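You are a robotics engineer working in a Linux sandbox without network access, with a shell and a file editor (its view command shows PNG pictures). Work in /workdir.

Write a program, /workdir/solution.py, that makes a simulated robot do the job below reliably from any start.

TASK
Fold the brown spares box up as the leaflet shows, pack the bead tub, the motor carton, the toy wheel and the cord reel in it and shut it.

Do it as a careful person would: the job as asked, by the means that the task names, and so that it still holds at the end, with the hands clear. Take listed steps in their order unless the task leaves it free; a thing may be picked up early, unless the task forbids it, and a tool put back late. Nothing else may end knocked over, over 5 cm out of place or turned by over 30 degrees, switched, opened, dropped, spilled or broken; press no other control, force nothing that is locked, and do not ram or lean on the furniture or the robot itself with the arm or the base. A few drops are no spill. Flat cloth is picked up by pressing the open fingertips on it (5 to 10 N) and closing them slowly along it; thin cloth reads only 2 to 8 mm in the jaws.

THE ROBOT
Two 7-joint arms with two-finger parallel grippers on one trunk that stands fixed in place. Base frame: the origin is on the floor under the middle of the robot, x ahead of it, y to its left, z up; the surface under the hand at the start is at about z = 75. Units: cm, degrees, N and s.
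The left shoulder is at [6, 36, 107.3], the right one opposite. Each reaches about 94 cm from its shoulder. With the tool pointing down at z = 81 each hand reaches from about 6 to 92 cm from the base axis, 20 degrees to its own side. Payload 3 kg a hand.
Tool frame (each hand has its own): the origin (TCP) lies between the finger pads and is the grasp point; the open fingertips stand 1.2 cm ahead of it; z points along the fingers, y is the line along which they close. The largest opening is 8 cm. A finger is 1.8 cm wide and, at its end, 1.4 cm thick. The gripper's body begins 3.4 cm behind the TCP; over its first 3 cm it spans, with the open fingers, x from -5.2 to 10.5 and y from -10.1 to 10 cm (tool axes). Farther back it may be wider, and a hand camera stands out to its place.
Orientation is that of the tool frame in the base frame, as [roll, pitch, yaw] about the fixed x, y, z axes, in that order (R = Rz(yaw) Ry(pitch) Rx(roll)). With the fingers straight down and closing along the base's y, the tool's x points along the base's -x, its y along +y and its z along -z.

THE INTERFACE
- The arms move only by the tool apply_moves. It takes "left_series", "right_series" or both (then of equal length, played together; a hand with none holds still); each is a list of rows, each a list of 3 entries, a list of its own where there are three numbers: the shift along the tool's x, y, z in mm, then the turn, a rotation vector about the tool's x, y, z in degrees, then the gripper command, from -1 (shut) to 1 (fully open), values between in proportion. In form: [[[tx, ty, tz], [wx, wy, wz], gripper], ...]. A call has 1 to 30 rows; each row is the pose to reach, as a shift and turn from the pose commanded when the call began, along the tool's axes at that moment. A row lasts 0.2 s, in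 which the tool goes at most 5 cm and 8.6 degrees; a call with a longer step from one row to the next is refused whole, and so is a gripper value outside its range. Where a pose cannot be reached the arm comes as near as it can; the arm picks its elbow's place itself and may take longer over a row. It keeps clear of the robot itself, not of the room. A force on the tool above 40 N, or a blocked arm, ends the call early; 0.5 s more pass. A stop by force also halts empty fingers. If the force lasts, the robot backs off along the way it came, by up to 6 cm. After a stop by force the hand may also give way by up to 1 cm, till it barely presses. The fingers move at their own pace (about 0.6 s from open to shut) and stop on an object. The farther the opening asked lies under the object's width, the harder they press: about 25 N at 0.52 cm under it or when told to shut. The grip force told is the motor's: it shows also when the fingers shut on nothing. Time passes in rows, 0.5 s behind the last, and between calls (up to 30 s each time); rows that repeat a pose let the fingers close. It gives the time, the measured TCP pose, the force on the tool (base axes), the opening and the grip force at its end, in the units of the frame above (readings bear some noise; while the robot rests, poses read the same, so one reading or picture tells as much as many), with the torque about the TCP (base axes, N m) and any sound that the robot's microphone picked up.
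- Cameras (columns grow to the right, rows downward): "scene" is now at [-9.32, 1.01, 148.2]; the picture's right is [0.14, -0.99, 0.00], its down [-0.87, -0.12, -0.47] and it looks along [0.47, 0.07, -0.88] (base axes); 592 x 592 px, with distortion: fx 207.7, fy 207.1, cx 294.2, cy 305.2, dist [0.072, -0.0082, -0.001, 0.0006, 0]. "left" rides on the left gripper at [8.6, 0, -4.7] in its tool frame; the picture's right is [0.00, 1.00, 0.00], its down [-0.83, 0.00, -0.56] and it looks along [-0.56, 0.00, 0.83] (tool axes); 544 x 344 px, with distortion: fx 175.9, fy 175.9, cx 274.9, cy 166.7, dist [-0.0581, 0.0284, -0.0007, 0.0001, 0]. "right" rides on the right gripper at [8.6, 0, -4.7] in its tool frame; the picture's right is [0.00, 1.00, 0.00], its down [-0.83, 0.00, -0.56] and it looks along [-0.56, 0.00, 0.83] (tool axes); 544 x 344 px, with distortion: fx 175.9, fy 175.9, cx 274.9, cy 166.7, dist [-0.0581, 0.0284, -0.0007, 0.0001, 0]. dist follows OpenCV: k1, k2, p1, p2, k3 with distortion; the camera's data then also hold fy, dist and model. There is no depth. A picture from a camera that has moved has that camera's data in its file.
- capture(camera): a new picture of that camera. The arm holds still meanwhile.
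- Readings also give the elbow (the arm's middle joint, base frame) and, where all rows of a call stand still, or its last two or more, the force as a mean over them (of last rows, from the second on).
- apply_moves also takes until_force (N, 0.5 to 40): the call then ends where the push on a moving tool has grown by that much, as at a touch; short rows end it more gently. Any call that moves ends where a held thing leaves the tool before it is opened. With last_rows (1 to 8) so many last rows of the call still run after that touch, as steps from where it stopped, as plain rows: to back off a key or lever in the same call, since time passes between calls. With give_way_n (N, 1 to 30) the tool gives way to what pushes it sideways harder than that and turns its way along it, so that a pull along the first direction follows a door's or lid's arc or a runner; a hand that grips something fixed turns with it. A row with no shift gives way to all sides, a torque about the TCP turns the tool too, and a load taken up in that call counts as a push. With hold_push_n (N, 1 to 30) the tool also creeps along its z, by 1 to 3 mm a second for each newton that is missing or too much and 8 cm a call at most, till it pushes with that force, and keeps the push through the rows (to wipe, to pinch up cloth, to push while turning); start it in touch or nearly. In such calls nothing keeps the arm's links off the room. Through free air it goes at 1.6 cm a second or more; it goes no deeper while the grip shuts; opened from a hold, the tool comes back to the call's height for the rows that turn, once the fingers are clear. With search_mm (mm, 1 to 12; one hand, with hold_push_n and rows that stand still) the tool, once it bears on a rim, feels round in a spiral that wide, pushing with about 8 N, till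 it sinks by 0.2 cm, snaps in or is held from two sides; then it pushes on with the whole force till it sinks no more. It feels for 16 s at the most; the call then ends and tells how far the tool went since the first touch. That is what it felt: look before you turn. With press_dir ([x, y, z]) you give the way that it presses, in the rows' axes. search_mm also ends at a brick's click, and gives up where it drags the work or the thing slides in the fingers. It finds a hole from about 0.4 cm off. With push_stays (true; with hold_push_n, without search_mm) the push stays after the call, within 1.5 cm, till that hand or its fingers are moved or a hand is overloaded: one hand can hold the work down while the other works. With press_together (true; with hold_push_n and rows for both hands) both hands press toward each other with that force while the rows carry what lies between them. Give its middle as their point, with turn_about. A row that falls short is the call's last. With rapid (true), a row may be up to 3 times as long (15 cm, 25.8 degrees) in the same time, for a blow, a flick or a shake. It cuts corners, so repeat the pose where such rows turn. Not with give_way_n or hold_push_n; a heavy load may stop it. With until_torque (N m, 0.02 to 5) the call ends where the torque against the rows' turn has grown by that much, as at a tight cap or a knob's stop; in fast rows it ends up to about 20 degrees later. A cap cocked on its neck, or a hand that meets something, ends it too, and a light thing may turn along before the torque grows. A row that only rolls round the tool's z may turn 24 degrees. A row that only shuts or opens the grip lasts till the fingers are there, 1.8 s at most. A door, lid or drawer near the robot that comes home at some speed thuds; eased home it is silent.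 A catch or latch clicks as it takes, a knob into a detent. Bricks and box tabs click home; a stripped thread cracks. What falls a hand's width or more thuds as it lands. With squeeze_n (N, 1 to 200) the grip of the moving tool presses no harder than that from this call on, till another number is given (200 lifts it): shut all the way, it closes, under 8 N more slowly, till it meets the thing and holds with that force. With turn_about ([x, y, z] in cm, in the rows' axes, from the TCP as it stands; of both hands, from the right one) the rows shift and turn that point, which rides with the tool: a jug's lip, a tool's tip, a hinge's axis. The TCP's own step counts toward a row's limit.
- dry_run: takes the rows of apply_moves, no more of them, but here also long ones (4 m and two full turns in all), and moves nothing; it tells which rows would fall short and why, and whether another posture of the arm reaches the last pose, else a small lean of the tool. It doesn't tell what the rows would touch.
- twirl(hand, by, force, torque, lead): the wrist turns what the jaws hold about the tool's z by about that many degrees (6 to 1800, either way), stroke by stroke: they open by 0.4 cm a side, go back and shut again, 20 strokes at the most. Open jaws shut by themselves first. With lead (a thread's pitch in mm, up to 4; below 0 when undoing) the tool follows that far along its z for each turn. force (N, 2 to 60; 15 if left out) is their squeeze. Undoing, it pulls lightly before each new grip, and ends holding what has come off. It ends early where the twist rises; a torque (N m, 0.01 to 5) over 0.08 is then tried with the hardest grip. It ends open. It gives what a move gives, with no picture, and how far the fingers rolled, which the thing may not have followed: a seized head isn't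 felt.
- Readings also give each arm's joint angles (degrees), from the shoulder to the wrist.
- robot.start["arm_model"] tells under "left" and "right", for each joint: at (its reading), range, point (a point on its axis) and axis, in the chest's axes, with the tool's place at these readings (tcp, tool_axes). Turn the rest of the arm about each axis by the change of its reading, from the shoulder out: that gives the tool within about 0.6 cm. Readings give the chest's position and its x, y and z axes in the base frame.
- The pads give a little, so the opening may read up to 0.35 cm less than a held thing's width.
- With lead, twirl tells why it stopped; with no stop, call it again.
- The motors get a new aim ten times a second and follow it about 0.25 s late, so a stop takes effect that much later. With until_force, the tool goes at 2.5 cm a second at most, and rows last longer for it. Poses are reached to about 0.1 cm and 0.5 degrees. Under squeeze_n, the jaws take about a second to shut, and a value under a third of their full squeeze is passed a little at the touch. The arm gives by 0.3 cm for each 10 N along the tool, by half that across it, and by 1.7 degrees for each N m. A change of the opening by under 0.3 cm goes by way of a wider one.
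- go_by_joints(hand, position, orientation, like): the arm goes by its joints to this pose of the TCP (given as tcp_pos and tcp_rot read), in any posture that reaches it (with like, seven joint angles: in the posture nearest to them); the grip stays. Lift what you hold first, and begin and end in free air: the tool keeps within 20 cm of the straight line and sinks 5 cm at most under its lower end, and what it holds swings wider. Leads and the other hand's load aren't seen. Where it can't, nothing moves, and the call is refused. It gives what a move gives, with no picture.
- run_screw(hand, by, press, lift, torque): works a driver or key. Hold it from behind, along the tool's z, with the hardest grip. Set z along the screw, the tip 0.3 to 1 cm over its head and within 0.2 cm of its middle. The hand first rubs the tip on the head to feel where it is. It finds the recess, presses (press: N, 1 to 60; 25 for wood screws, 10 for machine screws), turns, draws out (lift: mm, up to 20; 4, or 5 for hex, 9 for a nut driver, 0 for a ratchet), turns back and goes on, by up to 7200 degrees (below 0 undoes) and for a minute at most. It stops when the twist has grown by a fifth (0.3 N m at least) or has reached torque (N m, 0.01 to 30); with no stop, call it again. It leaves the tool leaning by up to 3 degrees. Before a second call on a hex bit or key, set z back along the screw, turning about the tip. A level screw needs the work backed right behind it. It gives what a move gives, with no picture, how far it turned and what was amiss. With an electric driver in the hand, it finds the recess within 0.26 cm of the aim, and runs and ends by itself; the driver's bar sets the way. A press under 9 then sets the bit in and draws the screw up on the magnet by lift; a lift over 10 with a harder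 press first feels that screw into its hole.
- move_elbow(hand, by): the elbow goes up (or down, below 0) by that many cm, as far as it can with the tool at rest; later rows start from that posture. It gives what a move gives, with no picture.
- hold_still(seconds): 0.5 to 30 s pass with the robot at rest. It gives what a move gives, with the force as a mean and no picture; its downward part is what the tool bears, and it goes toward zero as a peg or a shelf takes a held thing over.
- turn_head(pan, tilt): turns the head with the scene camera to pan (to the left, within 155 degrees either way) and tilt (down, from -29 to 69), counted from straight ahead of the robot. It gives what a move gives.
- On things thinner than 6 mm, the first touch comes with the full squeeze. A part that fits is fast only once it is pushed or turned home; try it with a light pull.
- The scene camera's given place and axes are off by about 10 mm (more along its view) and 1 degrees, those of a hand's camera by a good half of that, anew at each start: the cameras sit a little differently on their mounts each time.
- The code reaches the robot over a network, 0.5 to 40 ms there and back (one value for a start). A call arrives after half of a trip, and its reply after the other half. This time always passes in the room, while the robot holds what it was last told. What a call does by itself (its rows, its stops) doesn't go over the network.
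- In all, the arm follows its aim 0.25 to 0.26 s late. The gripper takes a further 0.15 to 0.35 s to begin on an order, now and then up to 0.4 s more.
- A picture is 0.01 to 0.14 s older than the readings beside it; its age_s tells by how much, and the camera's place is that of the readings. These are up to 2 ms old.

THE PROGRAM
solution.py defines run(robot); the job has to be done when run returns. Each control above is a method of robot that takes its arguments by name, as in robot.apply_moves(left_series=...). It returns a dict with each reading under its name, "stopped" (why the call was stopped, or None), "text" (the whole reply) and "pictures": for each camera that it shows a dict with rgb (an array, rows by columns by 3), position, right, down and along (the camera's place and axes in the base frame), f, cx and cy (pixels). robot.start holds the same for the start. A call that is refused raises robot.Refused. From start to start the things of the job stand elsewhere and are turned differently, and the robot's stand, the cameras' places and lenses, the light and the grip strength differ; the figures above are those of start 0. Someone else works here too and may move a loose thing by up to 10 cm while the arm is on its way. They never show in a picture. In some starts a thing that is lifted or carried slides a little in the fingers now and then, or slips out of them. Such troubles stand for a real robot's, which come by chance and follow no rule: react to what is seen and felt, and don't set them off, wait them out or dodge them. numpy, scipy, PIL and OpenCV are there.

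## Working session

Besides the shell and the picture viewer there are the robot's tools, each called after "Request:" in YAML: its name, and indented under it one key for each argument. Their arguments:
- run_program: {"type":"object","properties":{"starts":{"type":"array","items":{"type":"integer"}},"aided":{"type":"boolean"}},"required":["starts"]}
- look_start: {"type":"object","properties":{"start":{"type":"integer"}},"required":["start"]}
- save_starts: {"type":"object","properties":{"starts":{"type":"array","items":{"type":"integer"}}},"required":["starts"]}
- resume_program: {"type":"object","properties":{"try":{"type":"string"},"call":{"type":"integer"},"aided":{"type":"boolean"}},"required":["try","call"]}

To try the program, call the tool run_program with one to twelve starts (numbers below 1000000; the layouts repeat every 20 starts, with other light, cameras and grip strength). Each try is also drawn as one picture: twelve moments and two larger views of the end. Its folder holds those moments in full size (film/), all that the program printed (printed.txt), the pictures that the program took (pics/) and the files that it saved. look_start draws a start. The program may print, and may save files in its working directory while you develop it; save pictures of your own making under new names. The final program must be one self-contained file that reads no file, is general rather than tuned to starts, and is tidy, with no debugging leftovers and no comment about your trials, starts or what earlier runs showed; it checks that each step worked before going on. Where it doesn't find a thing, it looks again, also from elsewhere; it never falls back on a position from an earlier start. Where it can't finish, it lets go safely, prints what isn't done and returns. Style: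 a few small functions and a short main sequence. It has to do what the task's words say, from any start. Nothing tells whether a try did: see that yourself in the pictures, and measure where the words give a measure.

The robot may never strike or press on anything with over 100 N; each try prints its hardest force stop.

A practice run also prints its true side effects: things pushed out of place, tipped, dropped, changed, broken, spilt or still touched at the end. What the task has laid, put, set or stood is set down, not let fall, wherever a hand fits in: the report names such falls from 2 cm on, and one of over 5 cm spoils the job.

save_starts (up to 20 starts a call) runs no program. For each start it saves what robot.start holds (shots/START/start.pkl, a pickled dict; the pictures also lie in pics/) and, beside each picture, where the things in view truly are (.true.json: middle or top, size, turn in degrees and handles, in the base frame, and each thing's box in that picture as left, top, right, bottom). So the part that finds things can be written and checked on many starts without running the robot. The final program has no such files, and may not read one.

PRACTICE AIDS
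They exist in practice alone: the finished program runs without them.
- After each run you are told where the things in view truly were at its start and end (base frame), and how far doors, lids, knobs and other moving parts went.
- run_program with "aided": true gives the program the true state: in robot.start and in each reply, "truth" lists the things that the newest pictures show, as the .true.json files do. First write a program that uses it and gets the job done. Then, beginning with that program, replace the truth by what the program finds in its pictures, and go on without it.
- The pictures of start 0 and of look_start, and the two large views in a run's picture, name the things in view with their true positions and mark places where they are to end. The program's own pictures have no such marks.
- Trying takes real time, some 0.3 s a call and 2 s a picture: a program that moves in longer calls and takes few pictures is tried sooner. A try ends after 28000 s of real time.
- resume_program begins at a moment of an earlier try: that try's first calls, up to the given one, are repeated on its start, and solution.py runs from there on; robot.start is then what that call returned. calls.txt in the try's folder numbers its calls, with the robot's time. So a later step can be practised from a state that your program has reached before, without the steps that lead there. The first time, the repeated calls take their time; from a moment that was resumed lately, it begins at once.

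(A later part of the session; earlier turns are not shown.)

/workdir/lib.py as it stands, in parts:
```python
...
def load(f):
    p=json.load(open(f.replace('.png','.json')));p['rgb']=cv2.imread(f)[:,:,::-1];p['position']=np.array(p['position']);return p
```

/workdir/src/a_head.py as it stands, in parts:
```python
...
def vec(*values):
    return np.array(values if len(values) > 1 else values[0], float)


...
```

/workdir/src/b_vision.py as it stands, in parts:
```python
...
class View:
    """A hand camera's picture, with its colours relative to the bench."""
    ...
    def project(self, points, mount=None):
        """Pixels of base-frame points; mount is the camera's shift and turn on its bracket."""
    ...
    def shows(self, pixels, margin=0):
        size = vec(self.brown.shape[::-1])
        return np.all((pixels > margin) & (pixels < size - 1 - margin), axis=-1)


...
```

```bash
cd /workdir; cat lib.py show.py t1.py t2.py; cat solution.py | tail -40; cat m.py; ls runs | tail -20; cat shots/0/*true.json | head -150
```

```text
import numpy as np,cv2,pickle,json
def proj(p,P):
    d=np.array(P,float)-p['position']
    w=d@np.array(p['along'])
    x=d@np.array(p['right'])/w;y=d@np.array(p['down'])/w
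    r=x*x+y*y;k=p['dist'];s=1+k[0]*r+k[1]*r*r
    xd=x*s+2*k[2]*x*y+k[3]*(r+2*x*x); yd=y*s+k[2]*(r+2*y*y)+2*k[3]*x*y
    return p['cx']+p['f']*xd,p['cy']+p['fy']*yd
def load(f):
    p=json.load(open(f.replace('.png','.json')));p['rgb']=cv2.imread(f)[:,:,::-1];p['position']=np.array(p['position']);return p
import sys,cv2,glob,numpy as np,json
# show.py run [ids...] : mosaic of program pictures
d=glob.glob(f'/workdir/runs/{sys.argv[1]}*')[0]
fs=sorted(glob.glob(d+'/pics/*.png'))[3:]
a=sys.argv[2:]
if a and a[0] in('scene','left','right'): fs=[f for f in fs if a[0] in f.split('/')[-1]]; a=a[1:]
if a: fs=eval(f'fs[{a[0]}]')
ims=[]
for f in fs:
    im=cv2.imread(f)
    if 'scene' in f:
        from lib import *
        p=load(f); u,v=proj(p,(52,0,80)); w=int(p['f']*0.42); h=int(w*344/544)
        im=cv2.resize(cv2.getRectSubPix(im,(2*w,2*h),(float(u),float(v))),(544,344),interpolation=cv2.INTER_CUBIC)
    else: im=im[::-1,::-1].copy()
    im=np.clip(im*1.25,0,255).astype('u1')
    cv2.putText(im,f.split('/')[-1][:-4],(3,14),0,0.5,(0,255,255),1); ims.append(im)
n=3 if len(ims)>4 else 2
while len(ims)%n: ims.append(ims[0]*0)
out=np.vstack([np.hstack(ims[i:i+n]) for i in range(0,len(ims),n)])
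if n==2: out=cv2.resize(out,None,fx=1.4,fy=1.4,interpolation=cv2.INTER_CUBIC)
cv2.imwrite('/workdir/v/a.png',out)
exec(open('src/a_head.py').read()+open('src/b_vision.py').read())
import glob,time,json,sys
from lib import load
np.set_printoptions(precision=2,suppress=True,linewidth=200)
truth={29:(54.7,-4.1,-19),38:(62.2,15.9,132),37:(45.9,17.2,169),31:(55.9,-7.4,-18),24:(57.9,-7.1,162),33:(64.6,3.9,-164)}
res={}
for s,T in truth.items():
    fs=sorted(glob.glob(f'runs/058_start{s}/pics/*.png'))[3:]; tint={}; views=[]
    for f in fs:
        h='left' if 'left' in f.split('/')[-1] else 'right'; v=View(load(f),h,tint.get(h)); tint[h]=v.bench_tint; views.append(v)
    t=time.time(); b=find_blank(views[:2]); t1=time.time()
    b2,sh=fit(views,b,calibrate=True)
    print(s,vec(b.x,b.y,b.yaw),b.side,'err',vec(b2.x-T[0],b2.y-T[1],(b2.yaw-T[2]+90)%180-90),round(sh,2),views[0].mount,views[1].mount,round(t1-t,1),round(time.time()-t1,1))
    for v in views[2:]:
        i,px,n=card_edges(v,b2,3); P=b2.place(RIMS); m=v.project(P[::2][i]); e=np.sum((px-m)*n,1)
        d=np.linalg.norm(P[::2][i]-v.picture['position'],axis=1)
        flat=np.vstack(list(RIMS.values())); al=flat[1::2]-flat[::2]
        for k,ee,dd in zip(i,e,d):
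            if dd<38: res.setdefault((round(abs(al[k][0]),3),round(abs(al[k][1]),3),round(abs(flat[2*k][0])/3) if abs(al[k][0])<.01 else -1,round(flat[2*k][1]/30)),[]).append((ee*dd/176,abs(flat[2*k][0]),flat[2*k][1]))
for k,v in res.items():
    if len(v)>10: print(np.mean(v,0)[1:],len(v),round(np.median(np.array(v)[:,0]),2),round(np.std(np.array(v)[:,0]),2))
exec(open('src/a_head.py').read()+open('src/b_vision.py').read())
import glob,time,json,sys
from lib import load
np.set_printoptions(precision=2,suppress=True,linewidth=200)
rows=[]
E0=json.load(open('edges.json'))
for s in (29,38,37,31,24,33):
    fs=sorted(glob.glob(f'runs/058_start{s}/pics/*.png'))[3:]; tint={}; views=[]
    for f in fs:
        h='left' if 'left' in f.split('/')[-1] else 'right'; v=View(load(f),h,tint.get(h)); tint[h]=v.bench_tint; views.append(v)
    b2,sh=fit(views,find_blank(views[:2]),calibrate=True)
    e=E0[str(s%20)][1]; ims=[]
    G=np.stack(np.meshgrid(np.arange(e-4,e+6,.1),np.arange(-50,50,.25),[75.],indexing='ij'),-1)[:,:,0]
    for v in (views[0],views[1],views[4],views[5]):
        px=v.project(G); im=sample(v.rgb,px)[...,::-1]; y=sample(v.red_blue-2.5*v.red_green,px)
        ims.append(np.vstack([im,np.repeat(np.clip(y*600,0,255)[...,None],3,-1)]))
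    rows.append(np.hstack(ims))
cv2.imwrite('v/a.png',np.vstack(rows))
    for t in b.last.get('truth',[]) or []:
        n=t['name'].replace('brown spares box ','')
        if n in SHORT and abs(t['now'])>1: out.append(f"{SHORT[n]}={t['now']:.0f}")
        if n=='brown spares box': out.append(f"box{t['centre']},{t['yaw']:.0f},{t['tilt']}".replace(' ',''))
    return ' '.join(sorted(out))
class Box:
    """u toward the robot, v toward the lid; side=+1 with the lid on the robot's right"""
    def __init__(s,x,y,yaw,side,z=75.):
        s.o=A(x,y,z); s.yaw=yaw; s.side=side; s.M=rot(UP,yaw)@np.diag([-1.,-side,1.])
        s.F,s.L=('left','right') if side>0 else ('right','left')
    def p(s,*q): return s.o+s.M@A(*q)
    def d(s,*q): return s.M@A(*q)
    def inv(s,p): return s.M.T@(A(p)-s.o)
    def tool(s,p,z,x,*w): return (s.p(p),frame(s.d(z),s.d(x)),*w)
def true_box(b):
    t=b.truth['brown spares box']; yaw=t['yaw']
    if not hasattr(b,'side'): b.side=1 if abs(yaw)>90 else -1
    return Box(t['centre'][0],t['centre'][1],(yaw-(b.side>0)*180+180)%360-180,b.side)
def axes(cam,lean=0,out=None,roll=0):
    """finger direction z, camera direction x, and e from the inner to the outer finger"""
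    out=np.cross(UP,cam) if out is None else out
    z=out*sin(roll)-UP*cos(roll)
    return z*cos(lean)-cam*sin(lean),cam*cos(lean)+z*sin(lean),out*cos(roll)+UP*sin(roll)
def tip(B,p,cam,lean=0,out=None,roll=0,w=None,off=0):
    """pose whose lowest fingertip edge, shifted by off along e, is at p"""
    z,x,e=axes(cam,lean,out,roll)
    return B.tool(A(p)-1.2*z-.9*np.sign(lean)*x-off*e,z,x,w)
def rep(b,B,tag,j=0):
    print(b.n-1,tag,*[f"{n}{B.inv(b.pose(h)[0])}{(B.M.T@b.force(h)).round()}".replace('  ',' ') for n,h in (('F',B.F),('L',B.L))],angles(b),b.last['t'],*([b.last[h+'_joint angles'] for h in (B.F,B.L)] if j else []))
def main(robot):
    b=Bot(robot); b.allow=3
    S={'left':1,'right':-1}
    b.move({h:[(A(38,s*22,112),frame(-UP,-U),8)] for h,s in S.items()},speed=25)
    for h in S: b.look(h)
    B=true_box(b); c=B.p(0,6,0)
    b.move({h:[(c+A(-3,s*18,26),frame(-UP,-U),8)] for h,s in S.items()},speed=25)
    for h in S: b.look(h)
    b.move({h:[(c+A(-5,s*17,19),frame(-UP,rot(UP,-85*s)@-U),8)] for h,s in S.items()},speed=25)
    for h in S: b.look(h)
    print(b.last['left_joint angles'],b.last['right_joint angles'])
def main(robot):
    b=Bot(robot); b.allow=3
    S={'left':1,'right':-1}
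    b.move({h:[(A(38,s*22,112),frame(-UP,-U),8)] for h,s in S.items()},speed=25)
    for h in S: b.look(h)
    B=true_box(b); c=B.p(0,6,0)
    b.move({h:[(c+A(-3,s*18,26),frame(-UP,-U),8)] for h,s in S.items()},speed=25)
    for h in S: b.look(h)
    b.move({h:[(c+A(-5,s*17,19),frame(-UP,rot(UP,-85*s)@-U),8)] for h,s in S.items()},speed=25)
    for h in S: b.look(h)
    print(b.last['left_joint angles'],b.last['right_joint angles'])
044_start19
045_start19
046_start19
047_start19
048_start19
049_start19
050_start19
051_start19
052_start19
053_start19
054_start19
055_start19
056_start19
057_start19
058_start24
058_start29
058_start31
058_start33
058_start37
058_start38cat: 'shots/0/*true.json': No such file or directory
```

View /workdir/start0/pics/000_scene.png

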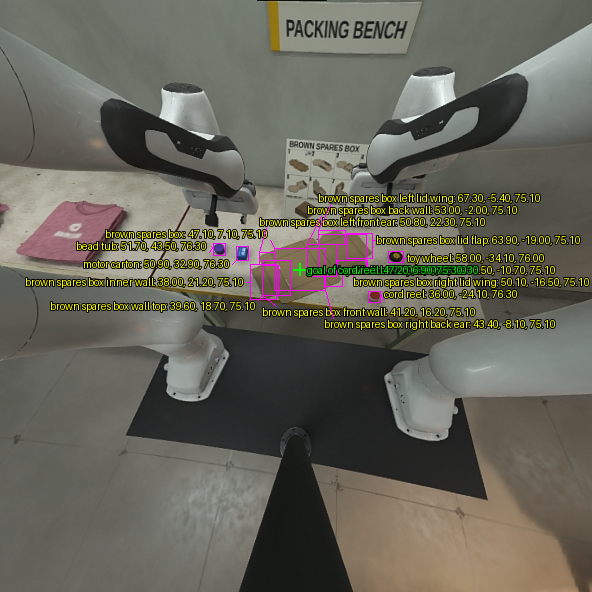

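```bash
cd /workdir; ls shots/0 shots/0/pics; cat edges.json; python3 - <<'E'
import json,glob
for s in range(20):
    T={}
    for f in glob.glob(f'shots/{s}/pics/*.true.json'):
        d=json.load(open(f))
        d=d if isinstance(d,list) else d.get('things',d)
        for t in d: T[t['name']]=t
    if s==0:
        for n,t in T.items():
            if 'brown spares box ' not in n: print(t)
    print(s,*[f"{n.split()[-1]}:{t.get('centre')[:2]},{t.get('yaw')}".replace(' ','') for n,t in sorted(T.items()) if 'brown spares box ' not in n and 'goal' not in n])
E
```

```text
shots/0:
pics
start.pkl

shots/0/pics:
000_left.json
000_left.png
000_left.true.json
000_right.json
000_right.png
000_right.true.json
000_scene.json
000_scene.png
000_scene.true.json
{"0": [-0.008196285189126268, 30.94187223888293], "1": [-0.005594055374593005, 42.74783794788266], "2": [0.011975680784754215, 25.58047820977872], "3": [-0.0018882602545970866, 34.85048090523331], "4": [-0.011771792019238168, 40.43658182471982], "5": [0.018546706860161633, 35.75910341991195], "6": [-0.009603841536614399, 37.13839615846331], "7": [-0.008323089175655033, 43.34022139988768], "8": [-0.011285193482731598, 34.73346069157871], "9": [-0.006521879367809689, 41.2985506934737], "10": [0.015546928156893647, 32.97573344006397], "11": [0.006975364401560022, 36.594731677273565], "12": [-0.015760961810466455, 28.699578500707183], "13": [0.017671068427370536, 43.59767106842724], "14": [-0.02016864002423545, 36.48025296003629], "15": [-0.006799519807922985, 34.549200480192006], "16": [0.022290516206482126, 43.35429051620635], "17": [0.010330298796309992, 32.80959393902571], "18": [-0.00787280822294309, 44.085436156763485], "19": [0.00640816326530615, 24.871428571428538]}{'name': 'brown spares box', 'centre': [47.1, 7.1, 75.1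], 'size': [17.3, 16.3, 0.3], 'yaw': -147.0, 'tilt': 0, 'foot_top_z': [75.0, 75.3], 'box': [84, 53, 219, 178]}
{'name': 'bead tub', 'centre': [51.7, 43.5, 76.3], 'size': [4.6, 4.6, 2.6], 'yaw': 126.0, 'tilt': 0, 'foot_top_z': [75.0, 77.6], 'box': [333, 140, 361, 167]}
{'name': 'motor carton', 'centre': [50.9, 32.9, 76.3], 'size': [5.6, 4.0, 2.6], 'yaw': -175.0, 'tilt': 0, 'foot_top_z': [75.0, 77.6], 'box': [281, 133, 304, 166]}
{'name': 'toy wheel', 'centre': [58.0, -34.1, 76.0], 'size': [5.4, 5.4, 2.0], 'yaw': 43.0, 'tilt': 0, 'foot_top_z': [75.0, 77.0], 'box': [-29, 165, -6, 187]}
{'name': 'cord reel', 'centre': [36.0, -24.1, 76.3], 'size': [3.8, 3.8, 2.6], 'yaw': 169.0, 'tilt': 0, 'foot_top_z': [75.0, 77.6]}
0 tub:[51.7,43.5],126.0 box:[47.1,7.1],-147.0 reel:[36.0,-24.1],169.0 carton:[50.9,32.9],-175.0 wheel:[58.0,-34.1],43.0
1 tub:[57.1,37.4],128.0 box:[58.5,2.8],-167.0 reel:[44.0,-15.3],-11.0 carton:[52.3,29.3],-76.0 wheel:[57.1,-35.9],-91.0
2 tub:[47.3,42.4],158.0 box:[46.9,4.8],-170.0 reel:[55.2,-36.5],-41.0 leaflet:[74.2,9.6],-92.0 carton:[33.0,35.8],28.0 wheel:[36.8,-35.6],-29.0
3 tub:[42.1,30.0],-67.0 box:[51.9,2.8],-168.0 reel:[56.6,-47.5],-112.0 leaflet:[87.5,-3.0],-90.0 carton:[64.4,30.9],81.0 wheel:[42.1,-33.9],33.0
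4 tub:[66.2,34.3],-29.0 box:[57.9,-7.1],162.0 reel:[71.8,-30.8],-160.0 carton:[59.7,22.5],-146.0 wheel:[57.2,-47.2],123.0
5 tub:[48.1,18.6],165.0 box:[49.7,-3.9],-162.0 reel:[43.7,-38.6],-106.0 carton:[46.7,26.1],7.0 wheel:[49.6,-47.7],-60.0
6 tub:[41.4,32.3],101.0 box:[54.5,-4.3],1.0 reel:[43.4,-37.8],60.0 carton:[52.9,41.8],-71.0 wheel:[65.0,-50.5],40.0
7 tub:[56.2,40.5],101.0 box:[66.9,10.7],151.0 reel:[73.5,-24.9],-109.0 carton:[68.2,35.6],-102.0 wheel:[68.1,-34.4],-16.0
8 tub:[47.4,36.8],86.0 box:[50.3,-0.7],-162.0 reel:[61.7,-37.5],33.0 carton:[53.0,29.0],117.0 wheel:[63.1,-49.3],-92.0
9 tub:[78.2,32.5],-49.0 box:[54.7,-4.1],-19.0 reel:[53.5,-43.9],148.0 carton:[58.6,34.1],-40.0 wheel:[63.2,-55.3],178.0
10 tub:[45.7,29.4],27.0 box:[58.1,2.8],-171.0 reel:[62.5,-39.3],-102.0 carton:[57.0,36.4],45.0 wheel:[44.3,-29.3],-90.0
11 tub:[55.6,40.2],173.0 box:[55.9,-7.4],-18.0 reel:[39.4,-24.0],57.0 carton:[46.1,26.1],65.0 wheel:[49.9,-43.4],-94.0
12 tub:[48.4,40.5],13.0 box:[49.7,8.2],175.0 reel:[37.2,-27.4],156.0 leaflet:[79.8,-4.1],-86.0 carton:[35.8,42.0],74.0 wheel:[44.5,-33.2],-82.0
13 tub:[60.3,41.7],115.0 box:[64.6,3.9],-164.0 reel:[52.7,-32.7],135.0 carton:[68.7,37.8],131.0 wheel:[70.2,-40.2],99.0
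14 tub:[43.8,41.8],68.0 box:[53.2,8.8],134.0 reel:[63.8,-29.6],22.0 carton:[52.9,38.1],40.0 wheel:[41.3,-27.0],-117.0
15 tub:[44.3,35.6],-170.0 box:[56.1,-0.8],-12.0 reel:[65.1,-25.2],-68.0 carton:[63.3,41.2],83.0 wheel:[55.9,-28.9],63.0
16 tub:[49.9,24.6],-30.0 box:[63.4,2.2],167.0 reel:[60.6,-36.2],-94.0 carton:[78.3,31.5],30.0 wheel:[70.5,-42.5],-92.0
17 tub:[35.6,41.0],35.0 box:[45.9,17.2],169.0 reel:[45.4,-24.4],-76.0 leaflet:[77.3,9.5],-87.0 carton:[50.2,48.0],156.0 wheel:[42.5,-40.7],-53.0
18 tub:[64.9,44.4],0.0 box:[62.2,15.9],132.0 reel:[51.5,-35.2],-20.0 carton:[55.4,48.5],-93.0 wheel:[60.1,-25.3],-37.0
19 tub:[36.4,36.9],-175.0 box:[43.0,5.1],178.0 reel:[35.8,-35.2],-31.0 leaflet:[73.6,10.3],-100.0 carton:[49.3,29.8],25.0 wheel:[61.5,-30.0],-68.0
```

```bash
cd /workdir; cat > t3.py <<'E'
exec(open('src/a_head.py').read()+open('src/b_vision.py').read())
import glob,json
from lib import load
rows=[]
for s in range(20):
    T={}
    for f in glob.glob(f'shots/{s}/pics/*.true.json'):
        d=json.load(open(f)); d=d if isinstance(d,list) else d.get('things',d)
        for t in d: T[t['name']]=t
    row=[]
    for n in ('bead tub','motor carton','toy wheel','cord reel'):
        c=vec(T[n]['centre']); h='left' if c[1]>0 else 'right'
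        v=View(load(f'shots/{s}/pics/000_{h}.png'),h); px=v.project(c[None])[0]
        row.append(cv2.resize(cv2.getRectSubPix(v.picture['rgb'].copy(),(50,50),tuple(map(float,px))),(125,125),interpolation=cv2.INTER_CUBIC)[...,::-1])
    rows.append(np.hstack(row))
cv2.imwrite('v/a.png',np.hstack([np.vstack(rows[i:i+7]+[rows[0]*0]*(i==14)) for i in (0,7,14)]))
E
python3 t3.py; python3 - <<'E'
import cv2,glob,numpy as np
ims=[np.hstack([cv2.imread(f)[::-1,::-1] for f in sorted(glob.glob(f'/workdir/runs/058_start{s}/pics/*.png'))[3:5]]) for s in (29,38,37)]
cv2.imwrite('/workdir/v/b.png',np.vstack(ims))
E
```

```text
(no output)
```

View /workdir/v/a.png

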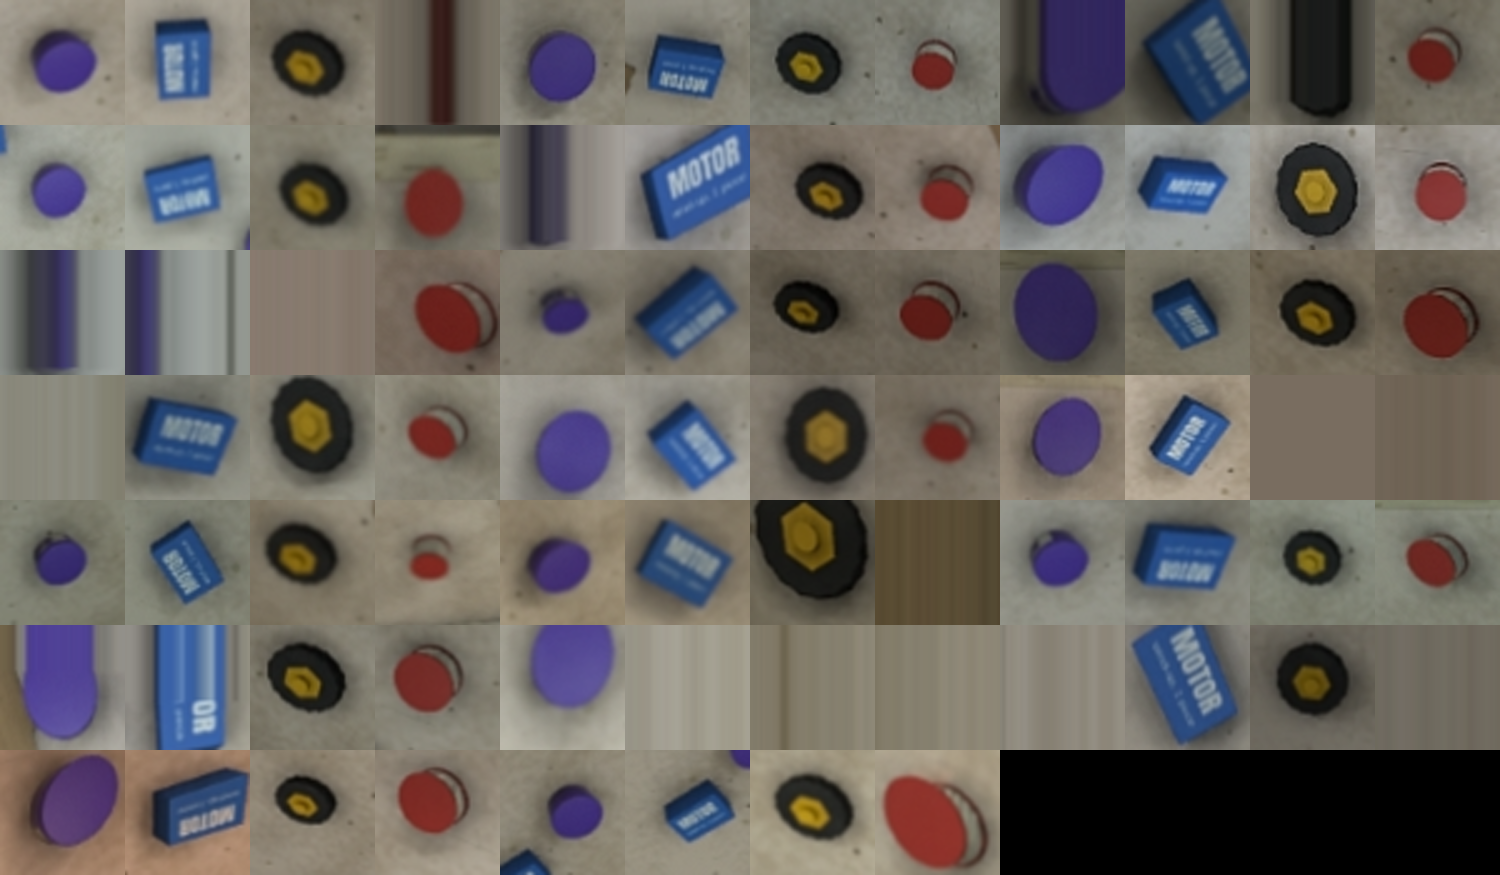

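View /workdir/v/b.png

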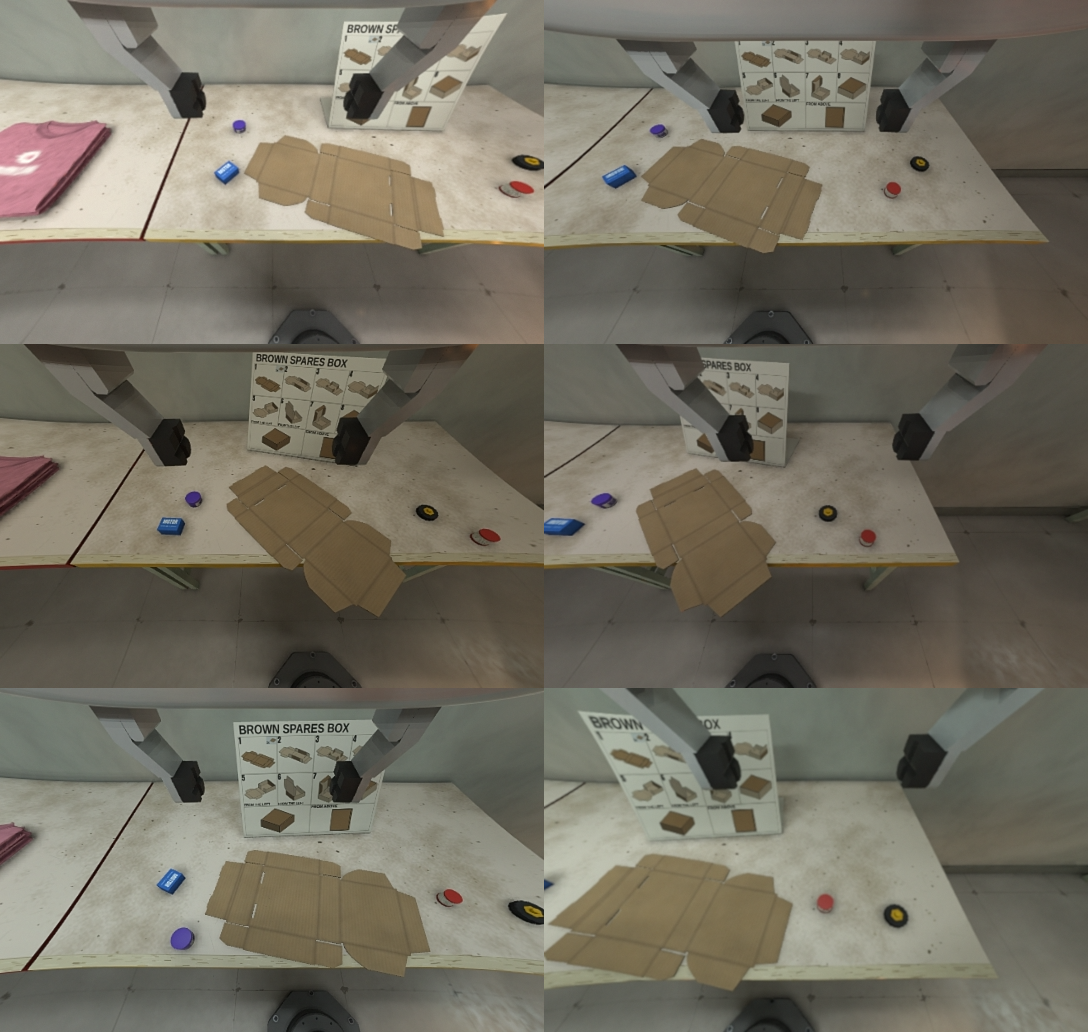

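```bash
cd /workdir; cat > t3.py <<'E'
exec(open('src/a_head.py').read()+open('src/b_vision.py').read())
import glob,json
from lib import load
np.set_printoptions(precision=2,suppress=True,linewidth=200)
R={}
for s in range(20):
    T={}
    for f in glob.glob(f'shots/{s}/pics/*.true.json'):
        d=json.load(open(f)); d=d if isinstance(d,list) else d.get('things',d)
        for t in d: T[t['name']]=t
    for n in ('bead tub','motor carton','toy wheel','cord reel'):
        c=vec(T[n]['centre']); h='left' if c[1]>0 else 'right'
        v=View(load(f'shots/{s}/pics/000_{h}.png'),h); px=v.project(c[None])[0]
        if not v.shows(px,25): continue
        x,y=px.astype(int); sl=np.s_[y-22:y+22,x-22:x+22]
        rg,rb=v.red_green[sl].ravel(),v.red_blue[sl].ravel(); L=np.log(v.rgb[sl].sum(-1).ravel()+12); L=L-np.percentile(L,80)
        m={'bead tub':rb<-.4,'motor carton':rb<-.4,'toy wheel':rb>.6,'cord reel':rg>.4}[n]
        R.setdefault(n,[]).append([np.median(rg[m]),np.median(rb[m]),np.median(L[m]),np.percentile(L,8),m.sum()])
for n,r in R.items(): print(n,'\n',np.percentile(r,[0,50,100],axis=0))
E
python3 t3.py; grep -n "width" runs/05[0-7]*/calls.txt | head -5; head -5 runs/054_start19/calls.txt; ls runs/054_start19
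```

```text
bead tub 
 [[  0.11  -0.74  -0.61  -0.62 196.  ]
 [  0.18  -0.71  -0.47  -0.53 483.5 ]
 [  0.22  -0.62  -0.3   -0.39 994.  ]]
motor carton 
 [[  -0.56   -1.14   -0.57   -0.96  425.  ]
 [  -0.48   -1.01   -0.43   -0.66  636.  ]
 [  -0.39   -0.87   -0.34   -0.38 1130.  ]]
toy wheel 
 [[  0.14   0.87  -0.58  -1.61 111.  ]
 [  0.16   1.1   -0.43  -1.38 174.5 ]
 [  0.17   1.34  -0.14  -1.21 488.  ]]
cord reel 
 [[  0.81   0.78  -0.72  -0.71 120.  ]
 [  0.96   0.99  -0.65  -0.63 282.  ]
 [  1.02   1.07  -0.56  -0.47 878.  ]]
1 2.5 s apply_moves
2 3.6 s apply_moves
3 4.8 s apply_moves
4 5.7 s apply_moves
5 7.6 s apply_moves
calls.txt
film
film.png
pics
printed.txt
solution.py
```

```bash
cd /workdir; for r in 033 034 035 036 037; do echo == $r; cut -c1-200 runs/${r}_start19/printed.txt | head -40; tail -12 runs/${r}_start19/solution.py | grep -A12 "def main"; done
```

```text
== 033
5 up F[ 0.1 -11.4 10.2][-1. -2. 1.] L[ 0. 12.3 1.7][ 4. 2. 15.] BW=2 FW=89 IW=3 LBE=77 LFE=89 RBE=77 RFE=89 RW=1 WT=4 box[45.3,5.1,75.4],-179,2 159.9
7 over F[ 0. -8.4 8.8][-1. -2. 2.] L[ 0. 12.3 1.7][ 4. 2. 16.] FW=100 IW=13 LBE=77 LFE=120 RBE=77 RFE=118 RW=1 WT=18 box[45.3,5.1,75.1],-179,0 162.3
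9 over F[-0. -7.  6.8][ 4. 2. 15.] L[ 0. 12.3 1.7][ 3. 1. 15.] FW=101 IW=14 LBE=77 LFE=133 RBE=77 RFE=133 RS=70 WT=48 box[45.3,5.1,75.1],-179,0 164.5
  STOP 10 stopped in row 7 (left hand): the force on the tool passed its limit at 48 N (the readings
11 tuck F[-0.1 -6.8 6.9][ 1. -2. 6.] L[-0.1 12.4 1.7][-1. 1. 2.] FW=100 IW=9 LBE=77 LFE=134 RBE=77 RFE=132 RS=72 WT=54 box[45.4,4.8,75.1],-179,0 166.4
  STOP 12 stopped in row 4 (left hand): the force on the tool passed its limit at 61 N (the readings
aborted
def main(robot):
    b=Bot(robot); b.allow=1; B=true_box(b)
    front_roll(b,B)
== 034
2 held 152 F[-6.3 -0.  1.6][-9. -0. 15.] L[5.4 1.9 3.9][12. 0. 5.] LS=13 RBE=-25 RFE=-25 RS=146 box[36.7,4.7,75.1],-179,0 45.6
3 free F[-6.2 -0.  1.6][-6. -1. 17.] L[12.2 2.  4. ][1. 1. 0.] LS=13 RBE=-10 RFE=-10 RS=80 box[36.6,4.7,75.1],-179,0 49.5
5 held 162 F[-6.2 -0.  1.6][-7. -1. 15.] L[5.2 2. 3.4][12. 4. 12.] LS=13 RBE=-48 RFE=-48 RS=153 box[36.7,4.7,75.1],-178,0 56.2
6 free F[-6.2 0.  1.6][-6. -1. 15.] L[12.3 2.1 4. ][-0. 0. -0.] LS=13 RBE=-24 RFE=-24 RS=86 box[36.6,4.7,75.1],-178,0 60.5
8 held 162 F[-6.2 0.  1.6][-6. -1. 16.] L[5. 2. 3.4][10. 4. 14.] LS=13 RBE=-54 RFE=-58 RS=155 box[36.6,4.7,75.1],-178,0 67.2
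9 waited F[-6.2 -0.  1.6][-7. -1. 15.] L[4.9 2. 3.4][ 9. 3. 14.] LS=13 RBE=-54 RFE=-59 RS=155 box[36.6,4.7,75.1],-178,0 82.8
10 free F[-6.2 0.  1.6][-5. -1. 15.] L[12.2 2.1 4. ][ 0. -0. 1.] LS=13 RBE=-30 RFE=-33 RS=93 box[36.6,4.7,75.1],-178,0 87.1
12 held 172 F[-6.2 0.  1.6][-5. -2. 16.] L[5. 2. 3.3][14. 5. 29.] LS=13 RBE=-54 RFE=-63 RS=156 box[36.6,4.7,75.1],-178,0 94.4
13 free F[-6.1 0.  1.6][-5. -2. 18.] L[12.1 2.  4. ][ 0. -1. 0.] LS=13 RBE=-29 RFE=-34 RS=93 box[36.6,4.7,75.1],-178,0 98.9
15 held 172 F[-6.1 0.  1.6][-5. -0. 17.] L[5. 2. 3.3][13. 5. 29.] LS=13 RBE=-54 RFE=-63 RS=156 box[36.6,4.7,75.1],-178,0 106.2
16 waited F[-6.2 -0.  1.6][-6. -1. 15.] L[4.9 1.9 3.3][12. 4. 29.] LS=13 RBE=-54 RFE=-63 RS=156 box[36.6,4.7,75.1],-178,0 121.7
17 free F[-6.2 -0.  1.6][-5. -1. 18.] L[12.1 2.  4. ][-0. 0. -0.] LS=13 RBE=-29 RFE=-35 RS=93 box[36.6,4.7,75.1],-178,0 126.3
def main(robot):
    b=Bot(robot); b.allow=1; B=true_box(b); F,L=B.F,B.L
    near=lambda th: push(B,(8.65,2,0),U,5.32,th,32,-1,r=4.2)
    last=135
    for top,hold in ((152,0),(162,0),(162,15),(172,0),(172,15)):
        b.move({L:[near(t) for t in span(last,135)]},speed=8)
        b.move({L:[near(t) for t in span(135,top,3)]},speed=3); rep(b,B,f'held {top}')
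        if hold: b.wait(hold); rep(b,B,'waited')
        b.move({L:[near(t) for t in span(top,60)]},speed=10); rep(b,B,'free'); last=60
== 035
4 T ready F[-10.7 -0.  1.6][ 6. -5. 19.] L[14.7 2. -0.8][0. 0. 0.] box[36.0,4.8,75.1],-179,0 23.9
7 T58 F[-10.8 -0.  1.7][ 4. -3. 18.] L[ 8.5 2. 15.2][ 3. 0. -0.] BW=14 LS=41 RS=6 box[38.3,4.8,81.0],-179,42 28.6
10 T done F[-10.8 -0.1  4.9][-1. -0. 0.] L[14.7 2. -0.7][ 0. 0. -0.] LS=13 RS=1 box[36.0,4.8,75.1],-179,0 33.9
12 hold F[-6.3 -0.1 1.6][ 6. -5. 21.] L[14.8 2. -0.7][-0. 1. 0.] LS=13 RS=1 box[36.0,4.8,75.1],-179,0 36.4
15 near F[-6.8 -0.  1.6][-7. -1. 16.] L[5.2 2. 3.8][8. 1. 2.] LS=13 RBE=-24 RFE=-24 RS=145 box[36.7,4.7,75.1],-179,0 60.0
18 near done F[-5.8 -0.3 6.9][ 1. 0. -0.] L[12.  2.  4.4][-0. 2. 1.] LS=13 RBE=-10 RFE=-10 RS=86 box[36.5,4.7,75.1],-179,0 64.5
20 far ready F[-15.8  0.1  1.4][0. 0. 1.] L[10.7 2.9 2.7][0. 0. 0.] LS=13 RBE=-10 RFE=-10 RS=86 box[36.5,4.7,75.1],-179,0 72.0 [20.2, 36.0, 12.3, 117.3, -3.4, 35.7, 34.6] [77.6, 20.5, -18.5, 148.7, -5
23 far F[-6.3 0.  3.6][-4. -0. 3.] L[10.8 2.9 2.8][ 4. -0. 2.] LS=116 RBE=-6 RFE=-10 RS=136 box[34.0,4.7,75.1],-179,0 95.0
28 far done F[-12.4 -4.1 16.9][-1. -1. -0.] L[ 8.  6.1 12.7][ 0. -1. -0.] LS=68 RBE=-8 RFE=-10 RS=86 box[40.9,4.6,75.1],-179,0 102.9
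35 ear F[ 6.5 -3.9 4.3][-3. -5. 3.] L[ 0.1 20.  1.5][ 1. 3. 12.] LW=1 RBE=-8 RFE=150 RS=89 box[40.8,4.6,75.1],-180,0 121.8
44 ear F[-6.5 -3.8 4.5][ 3. -3. 7.] L[ 0.1 19.9 1.5][-0. -1. 10.] FL=1 LFE=151 LS=90 LW=1 RBE=-8 box[40.9,4.5,75.1],-179,0 143.5
54 ear F[ -0.1 -17.  1.5][ 0. 1. 12.] L[-6.5 3.7 4.4][4. 0. 5.] LBE=151 LFE=87 LS=90 LW=1 RBE=-8 RFE=87 RS=86 box[41.1,4.6,75.1],179,0 167.8
63 ear F[ 0. -17.  1.5][ 2. -0. 11.] L[6.6 3.8 4.3][-3. -1. 0.] LBE=86 LFE=87 LS=69 RBE=150 RFE=87 RS=89 box[40.8,4.8,75.2],-179,0 189.8
68 ears F[ -0.8 -17.  9.8][-1. -1. 1.] L[4.2 7.9 9.9][-0. 0. -0.] LBE=86 LFE=87 LS=69 RBE=86 RFE=87 RS=87 box[40.8,4.8,75.2],-179,0 195.5
73 lifted F[ 1.1 -23.1  1.8][1. 0. 0.] L[8.6 2.1 9. ][ 1. -0. -1.] LBE=86 LFE=87 LS=68 RBE=86 RFE=87 RS=73 box[40.4,4.8,78.8],-179,17 204.5 [-4.9, 17.3, 8.6, 154.2, 82.3, 35.6, 14.7] [69.7, 12.6, -12.
74 under F[ 1.1 -19.6  1.8][-0. 0. -1.] L[8.6 2.1 8.9][-0. 0. -0.] LBE=86 LFE=87 LS=68 RBE=86 RFE=87 RS=73 box[40.4,4.9,78.8],-179,17 205.7
75 down F[ 1.1 -19.3  3.1][ 0. -2. -1.] L[8.7 2. 2.8][ 1. -0. 6.] FW=14 IW=6 LBE=86 LFE=87 LS=68 RBE=86 RFE=87 RS=91 WT=7 box[40.8,4.9,75.3],-179,1 207.7
77 up F[ 1.1 -9.7 10.3][ 0. -1. -0.] L[8.7 2.1 2.8][-0. 1. 6.] FW=84 IW=6 LBE=86 LFE=87 LS=68 RBE=86 RFE=89 RS=90 WT=7 box[40.8,4.8,75.2],-179,0 210.9 [6.8, 2.6, 20.3, 155.7, 86.7, 32.0, 37.6] [68.6, 
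83 front creased F[ 1. -22.5 11. ][ 1. 0. -1.] L[ 9. 2. 10.][-1. -0. 0.] FW=40 IW=1 LBE=86 LFE=87 LS=68 RBE=86 RFE=88 RS=87 WT=1 box[40.8,4.8,75.2],-179,0 218.7
88 up F[ 0.1 -11.4 10.1][-1. -1. 1.] L[ 0. 12.4 1.7][ 3. -1. 17.] BW=2 FW=90 IW=3 LBE=86 LFE=90 LW=1 RBE=86 RFE=90 WT=4 box[40.8,4.8,75.4],-179,2 227.1
90 over F[ 0.1 -8.4 8.7][-0. -4. 2.] L[ 0. 12.4 1.7][ 3. 0. 16.] BW=2 FW=91 IW=13 LBE=86 LFE=104 RBE=86 RFE=98 RS=87 WT=39 box[40.8,4.8,75.4],-179,2 229.5
92 over F[-0. -7.2 6.5][-0. -4. 10.] L[ 0. 12.4 1.7][ 2. 1. 15.] FW=92 IW=11 LBE=86 LFE=126 RBE=86 RFE=131 RS=86 WT=69 box[40.9,4.8,75.1],-179,0 231.6
  STOP 93 stopped in row 7 (left hand): the force on the tool passed its limit at 50 N (the readings
aborted
def main(robot):
    b=Bot(robot); b.allow=0; B=true_box(b)
    sides(b,B,7); B=true_box(b)
    ears(b,B); B=true_box(b)
    front_up(b,B); B=true_box(b)
    front_roll(b,B)
== 036
4 T ready F[-10.7 -0.  1.6][ 6. -5. 19.] L[14.7 2. -0.8][0. 0. 0.] box[36.0,4.8,75.1],-179,0 23.9
7 T58 F[-10.8 -0.  1.7][ 3. -4. 20.] L[ 8.5 2. 15.2][3. 1. 0.] BW=14 LS=41 RS=6 box[38.3,4.8,81.0],-179,42 28.6
10 T done F[-10.8 -0.  4.9][-1. -1. 0.] L[14.8 2. -0.8][-0. 0. 0.] LS=13 RS=1 box[36.0,4.8,75.1],-179,0 33.9
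12 hold F[-6.2 -0.1 1.6][ 6. -4. 20.] L[14.8 2. -0.8][-0. 0. -0.] LS=13 RS=1 box[36.0,4.8,75.1],-179,0 36.4
  STOP 14 stopped in row 11 (left hand): the force on the tool passed its limit at 40 N (the reading
aborted
def main(robot):
    b=Bot(robot); b.allow=0; B=true_box(b)
    sides(b,B,7); B=true_box(b)
    ears(b,B); B=true_box(b)
    front_up(b,B); B=true_box(b)
    precrease(b,B); B=true_box(b)
    front_roll(b,B)
== 037
4 T ready F[-10.7 -0.  1.6][ 6. -5. 19.] L[14.7 2. -0.8][0. 0. 0.] box[36.0,4.8,75.1],-179,0 23.9
7 T58 F[-10.8 -0.  1.7][ 4. -3. 18.] L[ 8.5 2. 15.2][ 3. 0. -0.] BW=14 LS=41 RS=6 box[38.3,4.8,81.0],-179,42 28.6
10 T done F[-10.8 -0.  5. ][-1. -0. 0.] L[14.7 2. -0.8][ 0. 0. -0.] LS=13 RS=1 box[36.0,4.8,75.1],-179,0 33.9
12 hold F[-6.3 -0.1 1.6][ 6. -5. 20.] L[14.7 2. -0.8][-0. -0. -0.] LS=13 RS=1 box[36.1,4.8,75.1],-179,0 36.4
13 n90 F[-6.7 -0.  1.6][-6. -1. 16.] L[10.5 2.  4.7][ 4. 1. -1.] LS=13 RS=79 box[36.5,4.8,75.2],-179,0 40.4
14 n120 F[-6.7 -0.  1.6][-6. -2. 16.] L[8.3 2. 4.5][4. 0. 2.] LS=13 RS=111 box[36.5,4.8,75.1],-179,0 43.3
16 near F[-6.8 -0.  1.6][-9. -2. 17.] L[5.3 2. 3.8][9. 1. 2.] LS=13 RBE=-26 RFE=-26 RS=146 box[36.6,4.7,75.1],-179,0 63.6
19 near done F[-6. -0.2 6.9][-0. -1. 0.] L[11.9 1.9 4.4][ 0. -0. 0.] LS=13 RBE=-12 RFE=-12 RS=87 box[36.3,4.7,75.1],-179,0 68.0
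21 far ready F[-15.7 -0.1  1.4][ 1. -1. -0.] L[10.3 3.  1.5][0. 1. 1.] LS=13 RBE=-12 RFE=-12 RS=87 box[36.3,4.7,75.1],-179,0 76.8 [20.1, 35.8, 12.4, 117.9, -3.7, 35.5, 34.9] [108.7, 30.1, -43.6, 150.6
24 far F[-6.3 0.  3.8][-3. -1. 7.] L[10.4 3.  1.6][ 4. -1. 1.] LBE=-12 LFE=-11 LS=142 RBE=-6 RFE=-12 RS=93 box[35.9,4.8,75.1],-179,0 99.8
29 far done F[-12.3 -4.  16.8][ 0. -1. -0.] L[ 7.3 5.9 11.7][ 1. -1. 0.] LBE=-1 LFE=-1 LS=84 RBE=-9 RFE=-12 RS=87 box[43.2,4.7,75.1],-179,0 107.9
36 ear F[ 6.5 -3.8 4.4][-3. -5. 5.] L[-0. 20.  1.5][ 2. 1. 11.] LBE=-1 LW=1 RFE=150 RS=89 box[43.1,4.7,75.1],-179,0 126.5
45 ear F[-6.5 -3.8 4.3][ 2. -2. 1.] L[-0.1 20.  1.5][-1. 1. 11.] LBE=-1 LFE=150 LS=88 LW=1 RFE=88 box[43.1,4.8,75.1],-179,0 149.0
55 ear F[ -0.2 -17.  1.5][-1. 0. 10.] L[-6.5 3.7 4.3][4. 3. 4.] LBE=151 LFE=88 LS=88 LW=1 RBE=-9 RFE=88 RS=87 box[43.2,4.7,75.1],-179,0 172.2
64 ear F[ 0. -16.9  1.5][ 2. 2. 10.] L[6.6 3.7 4.3][-3. 1. -1.] LBE=88 LFE=88 LS=85 RBE=150 RFE=88 RS=89 box[42.8,5.0,75.2],-177,0 193.7
69 ears F[ 0.2 -17.1  9.7][-0. 0. 0.] L[4.2 8. 9.9][ 1. -0. 0.] LBE=88 LFE=88 LS=85 RBE=86 RFE=88 RS=88 box[42.7,5.0,75.2],-177,0 199.5
74 lifted F[ 1.1 -23.1  1.8][ 1. 0. -1.] L[8.8 2. 8.9][ 0. -0. -1.] LBE=88 LFE=88 LS=85 RBE=86 RFE=88 RS=73 box[42.2,5.1,78.8],-177,17 208.4 [-3.6, 17.9, 7.2, 153.0, 84.0, 35.6, 15.2] [80.9, 15.0, -24
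75 under F[ 1.1 -19.6  1.8][ 0. -0. -0.] L[8.8 2. 8.9][ 1. 0. -0.] LBE=88 LFE=88 LS=85 RBE=86 RFE=88 RS=73 box[42.2,5.1,78.8],-177,17 209.6
76 down F[ 1.1 -19.3  3.2][-0. -0. -1.] L[8.7 2. 2.7][1. 0. 6.] FW=14 IW=6 LBE=88 LFE=88 LS=85 RBE=86 RFE=88 RS=91 WT=7 box[42.7,5.1,75.2],-177,1 211.6
78 up F[ 1.1 -9.7 10.3][-0. -1. -1.] L[8.7 2. 2.7][1. 1. 5.] FW=85 IW=6 LBE=88 LFE=89 LS=85 RBE=86 RFE=89 RS=90 WT=7 box[42.7,5.0,75.2],-177,0 214.7 [7.8, 4.1, 18.4, 153.8, 87.2, 31.1, 38.1] [76.0, 25
84 front creased F[ 1. -22.5 10.9][1. 0. 1.] L[ 8.9 2.1 10. ][-0. 1. 0.] FW=40 IW=1 LBE=88 LFE=88 LS=84 RBE=86 RFE=88 RS=88 WT=1 box[42.6,5.0,75.1],-177,0 222.7
88 entered F[ 0.1 -12.  8.4][-0. -1. 0.] L[ 0.1 21.5 1.7][ 3. -0. 15.] FW=55 IW=2 LFE=88 LW=1 RFE=88 WT=2 box[42.6,5.0,75.2],-177,0 229.9
90 pinched F[ 0.1 -12.1  8.4][-0. -2. -0.] L[ 0.1 21.5 1.7][ 3. 0. 15.] FW=63 LFE=88 LW=1 RBE=86 RFE=88 WT=1 box[42.6,5.0,75.2],-177,1 231.1
92 creased F[ 0. -10.9  6.1][ 2. -1. 2.] L[ 0.1 21.5 1.7][ 2. -1. 14.] FW=37 IW=81 LFE=88 LW=1 RFE=88 WT=12 box[42.7,5.1,75.1],-177,0 234.8 [47.9, 22.4, -7.9, 133.1, -31.0, 59.1, 67.1] [52.2, 23.4, -1
  off by left 0.48 3.5 [24.1, -1.6, 2.4, 157.2, 8.0, 22.8, 22.4] 
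every row is in reach
aborted
def main(robot):
    b=Bot(robot); b.allow=0; B=true_box(b)
    sides(b,B,7); B=true_box(b)
    ears(b,B); B=true_box(b)
    front_up(b,B); B=true_box(b)
    precrease(b,B); B=true_box(b)
    front_roll(b,B)
```

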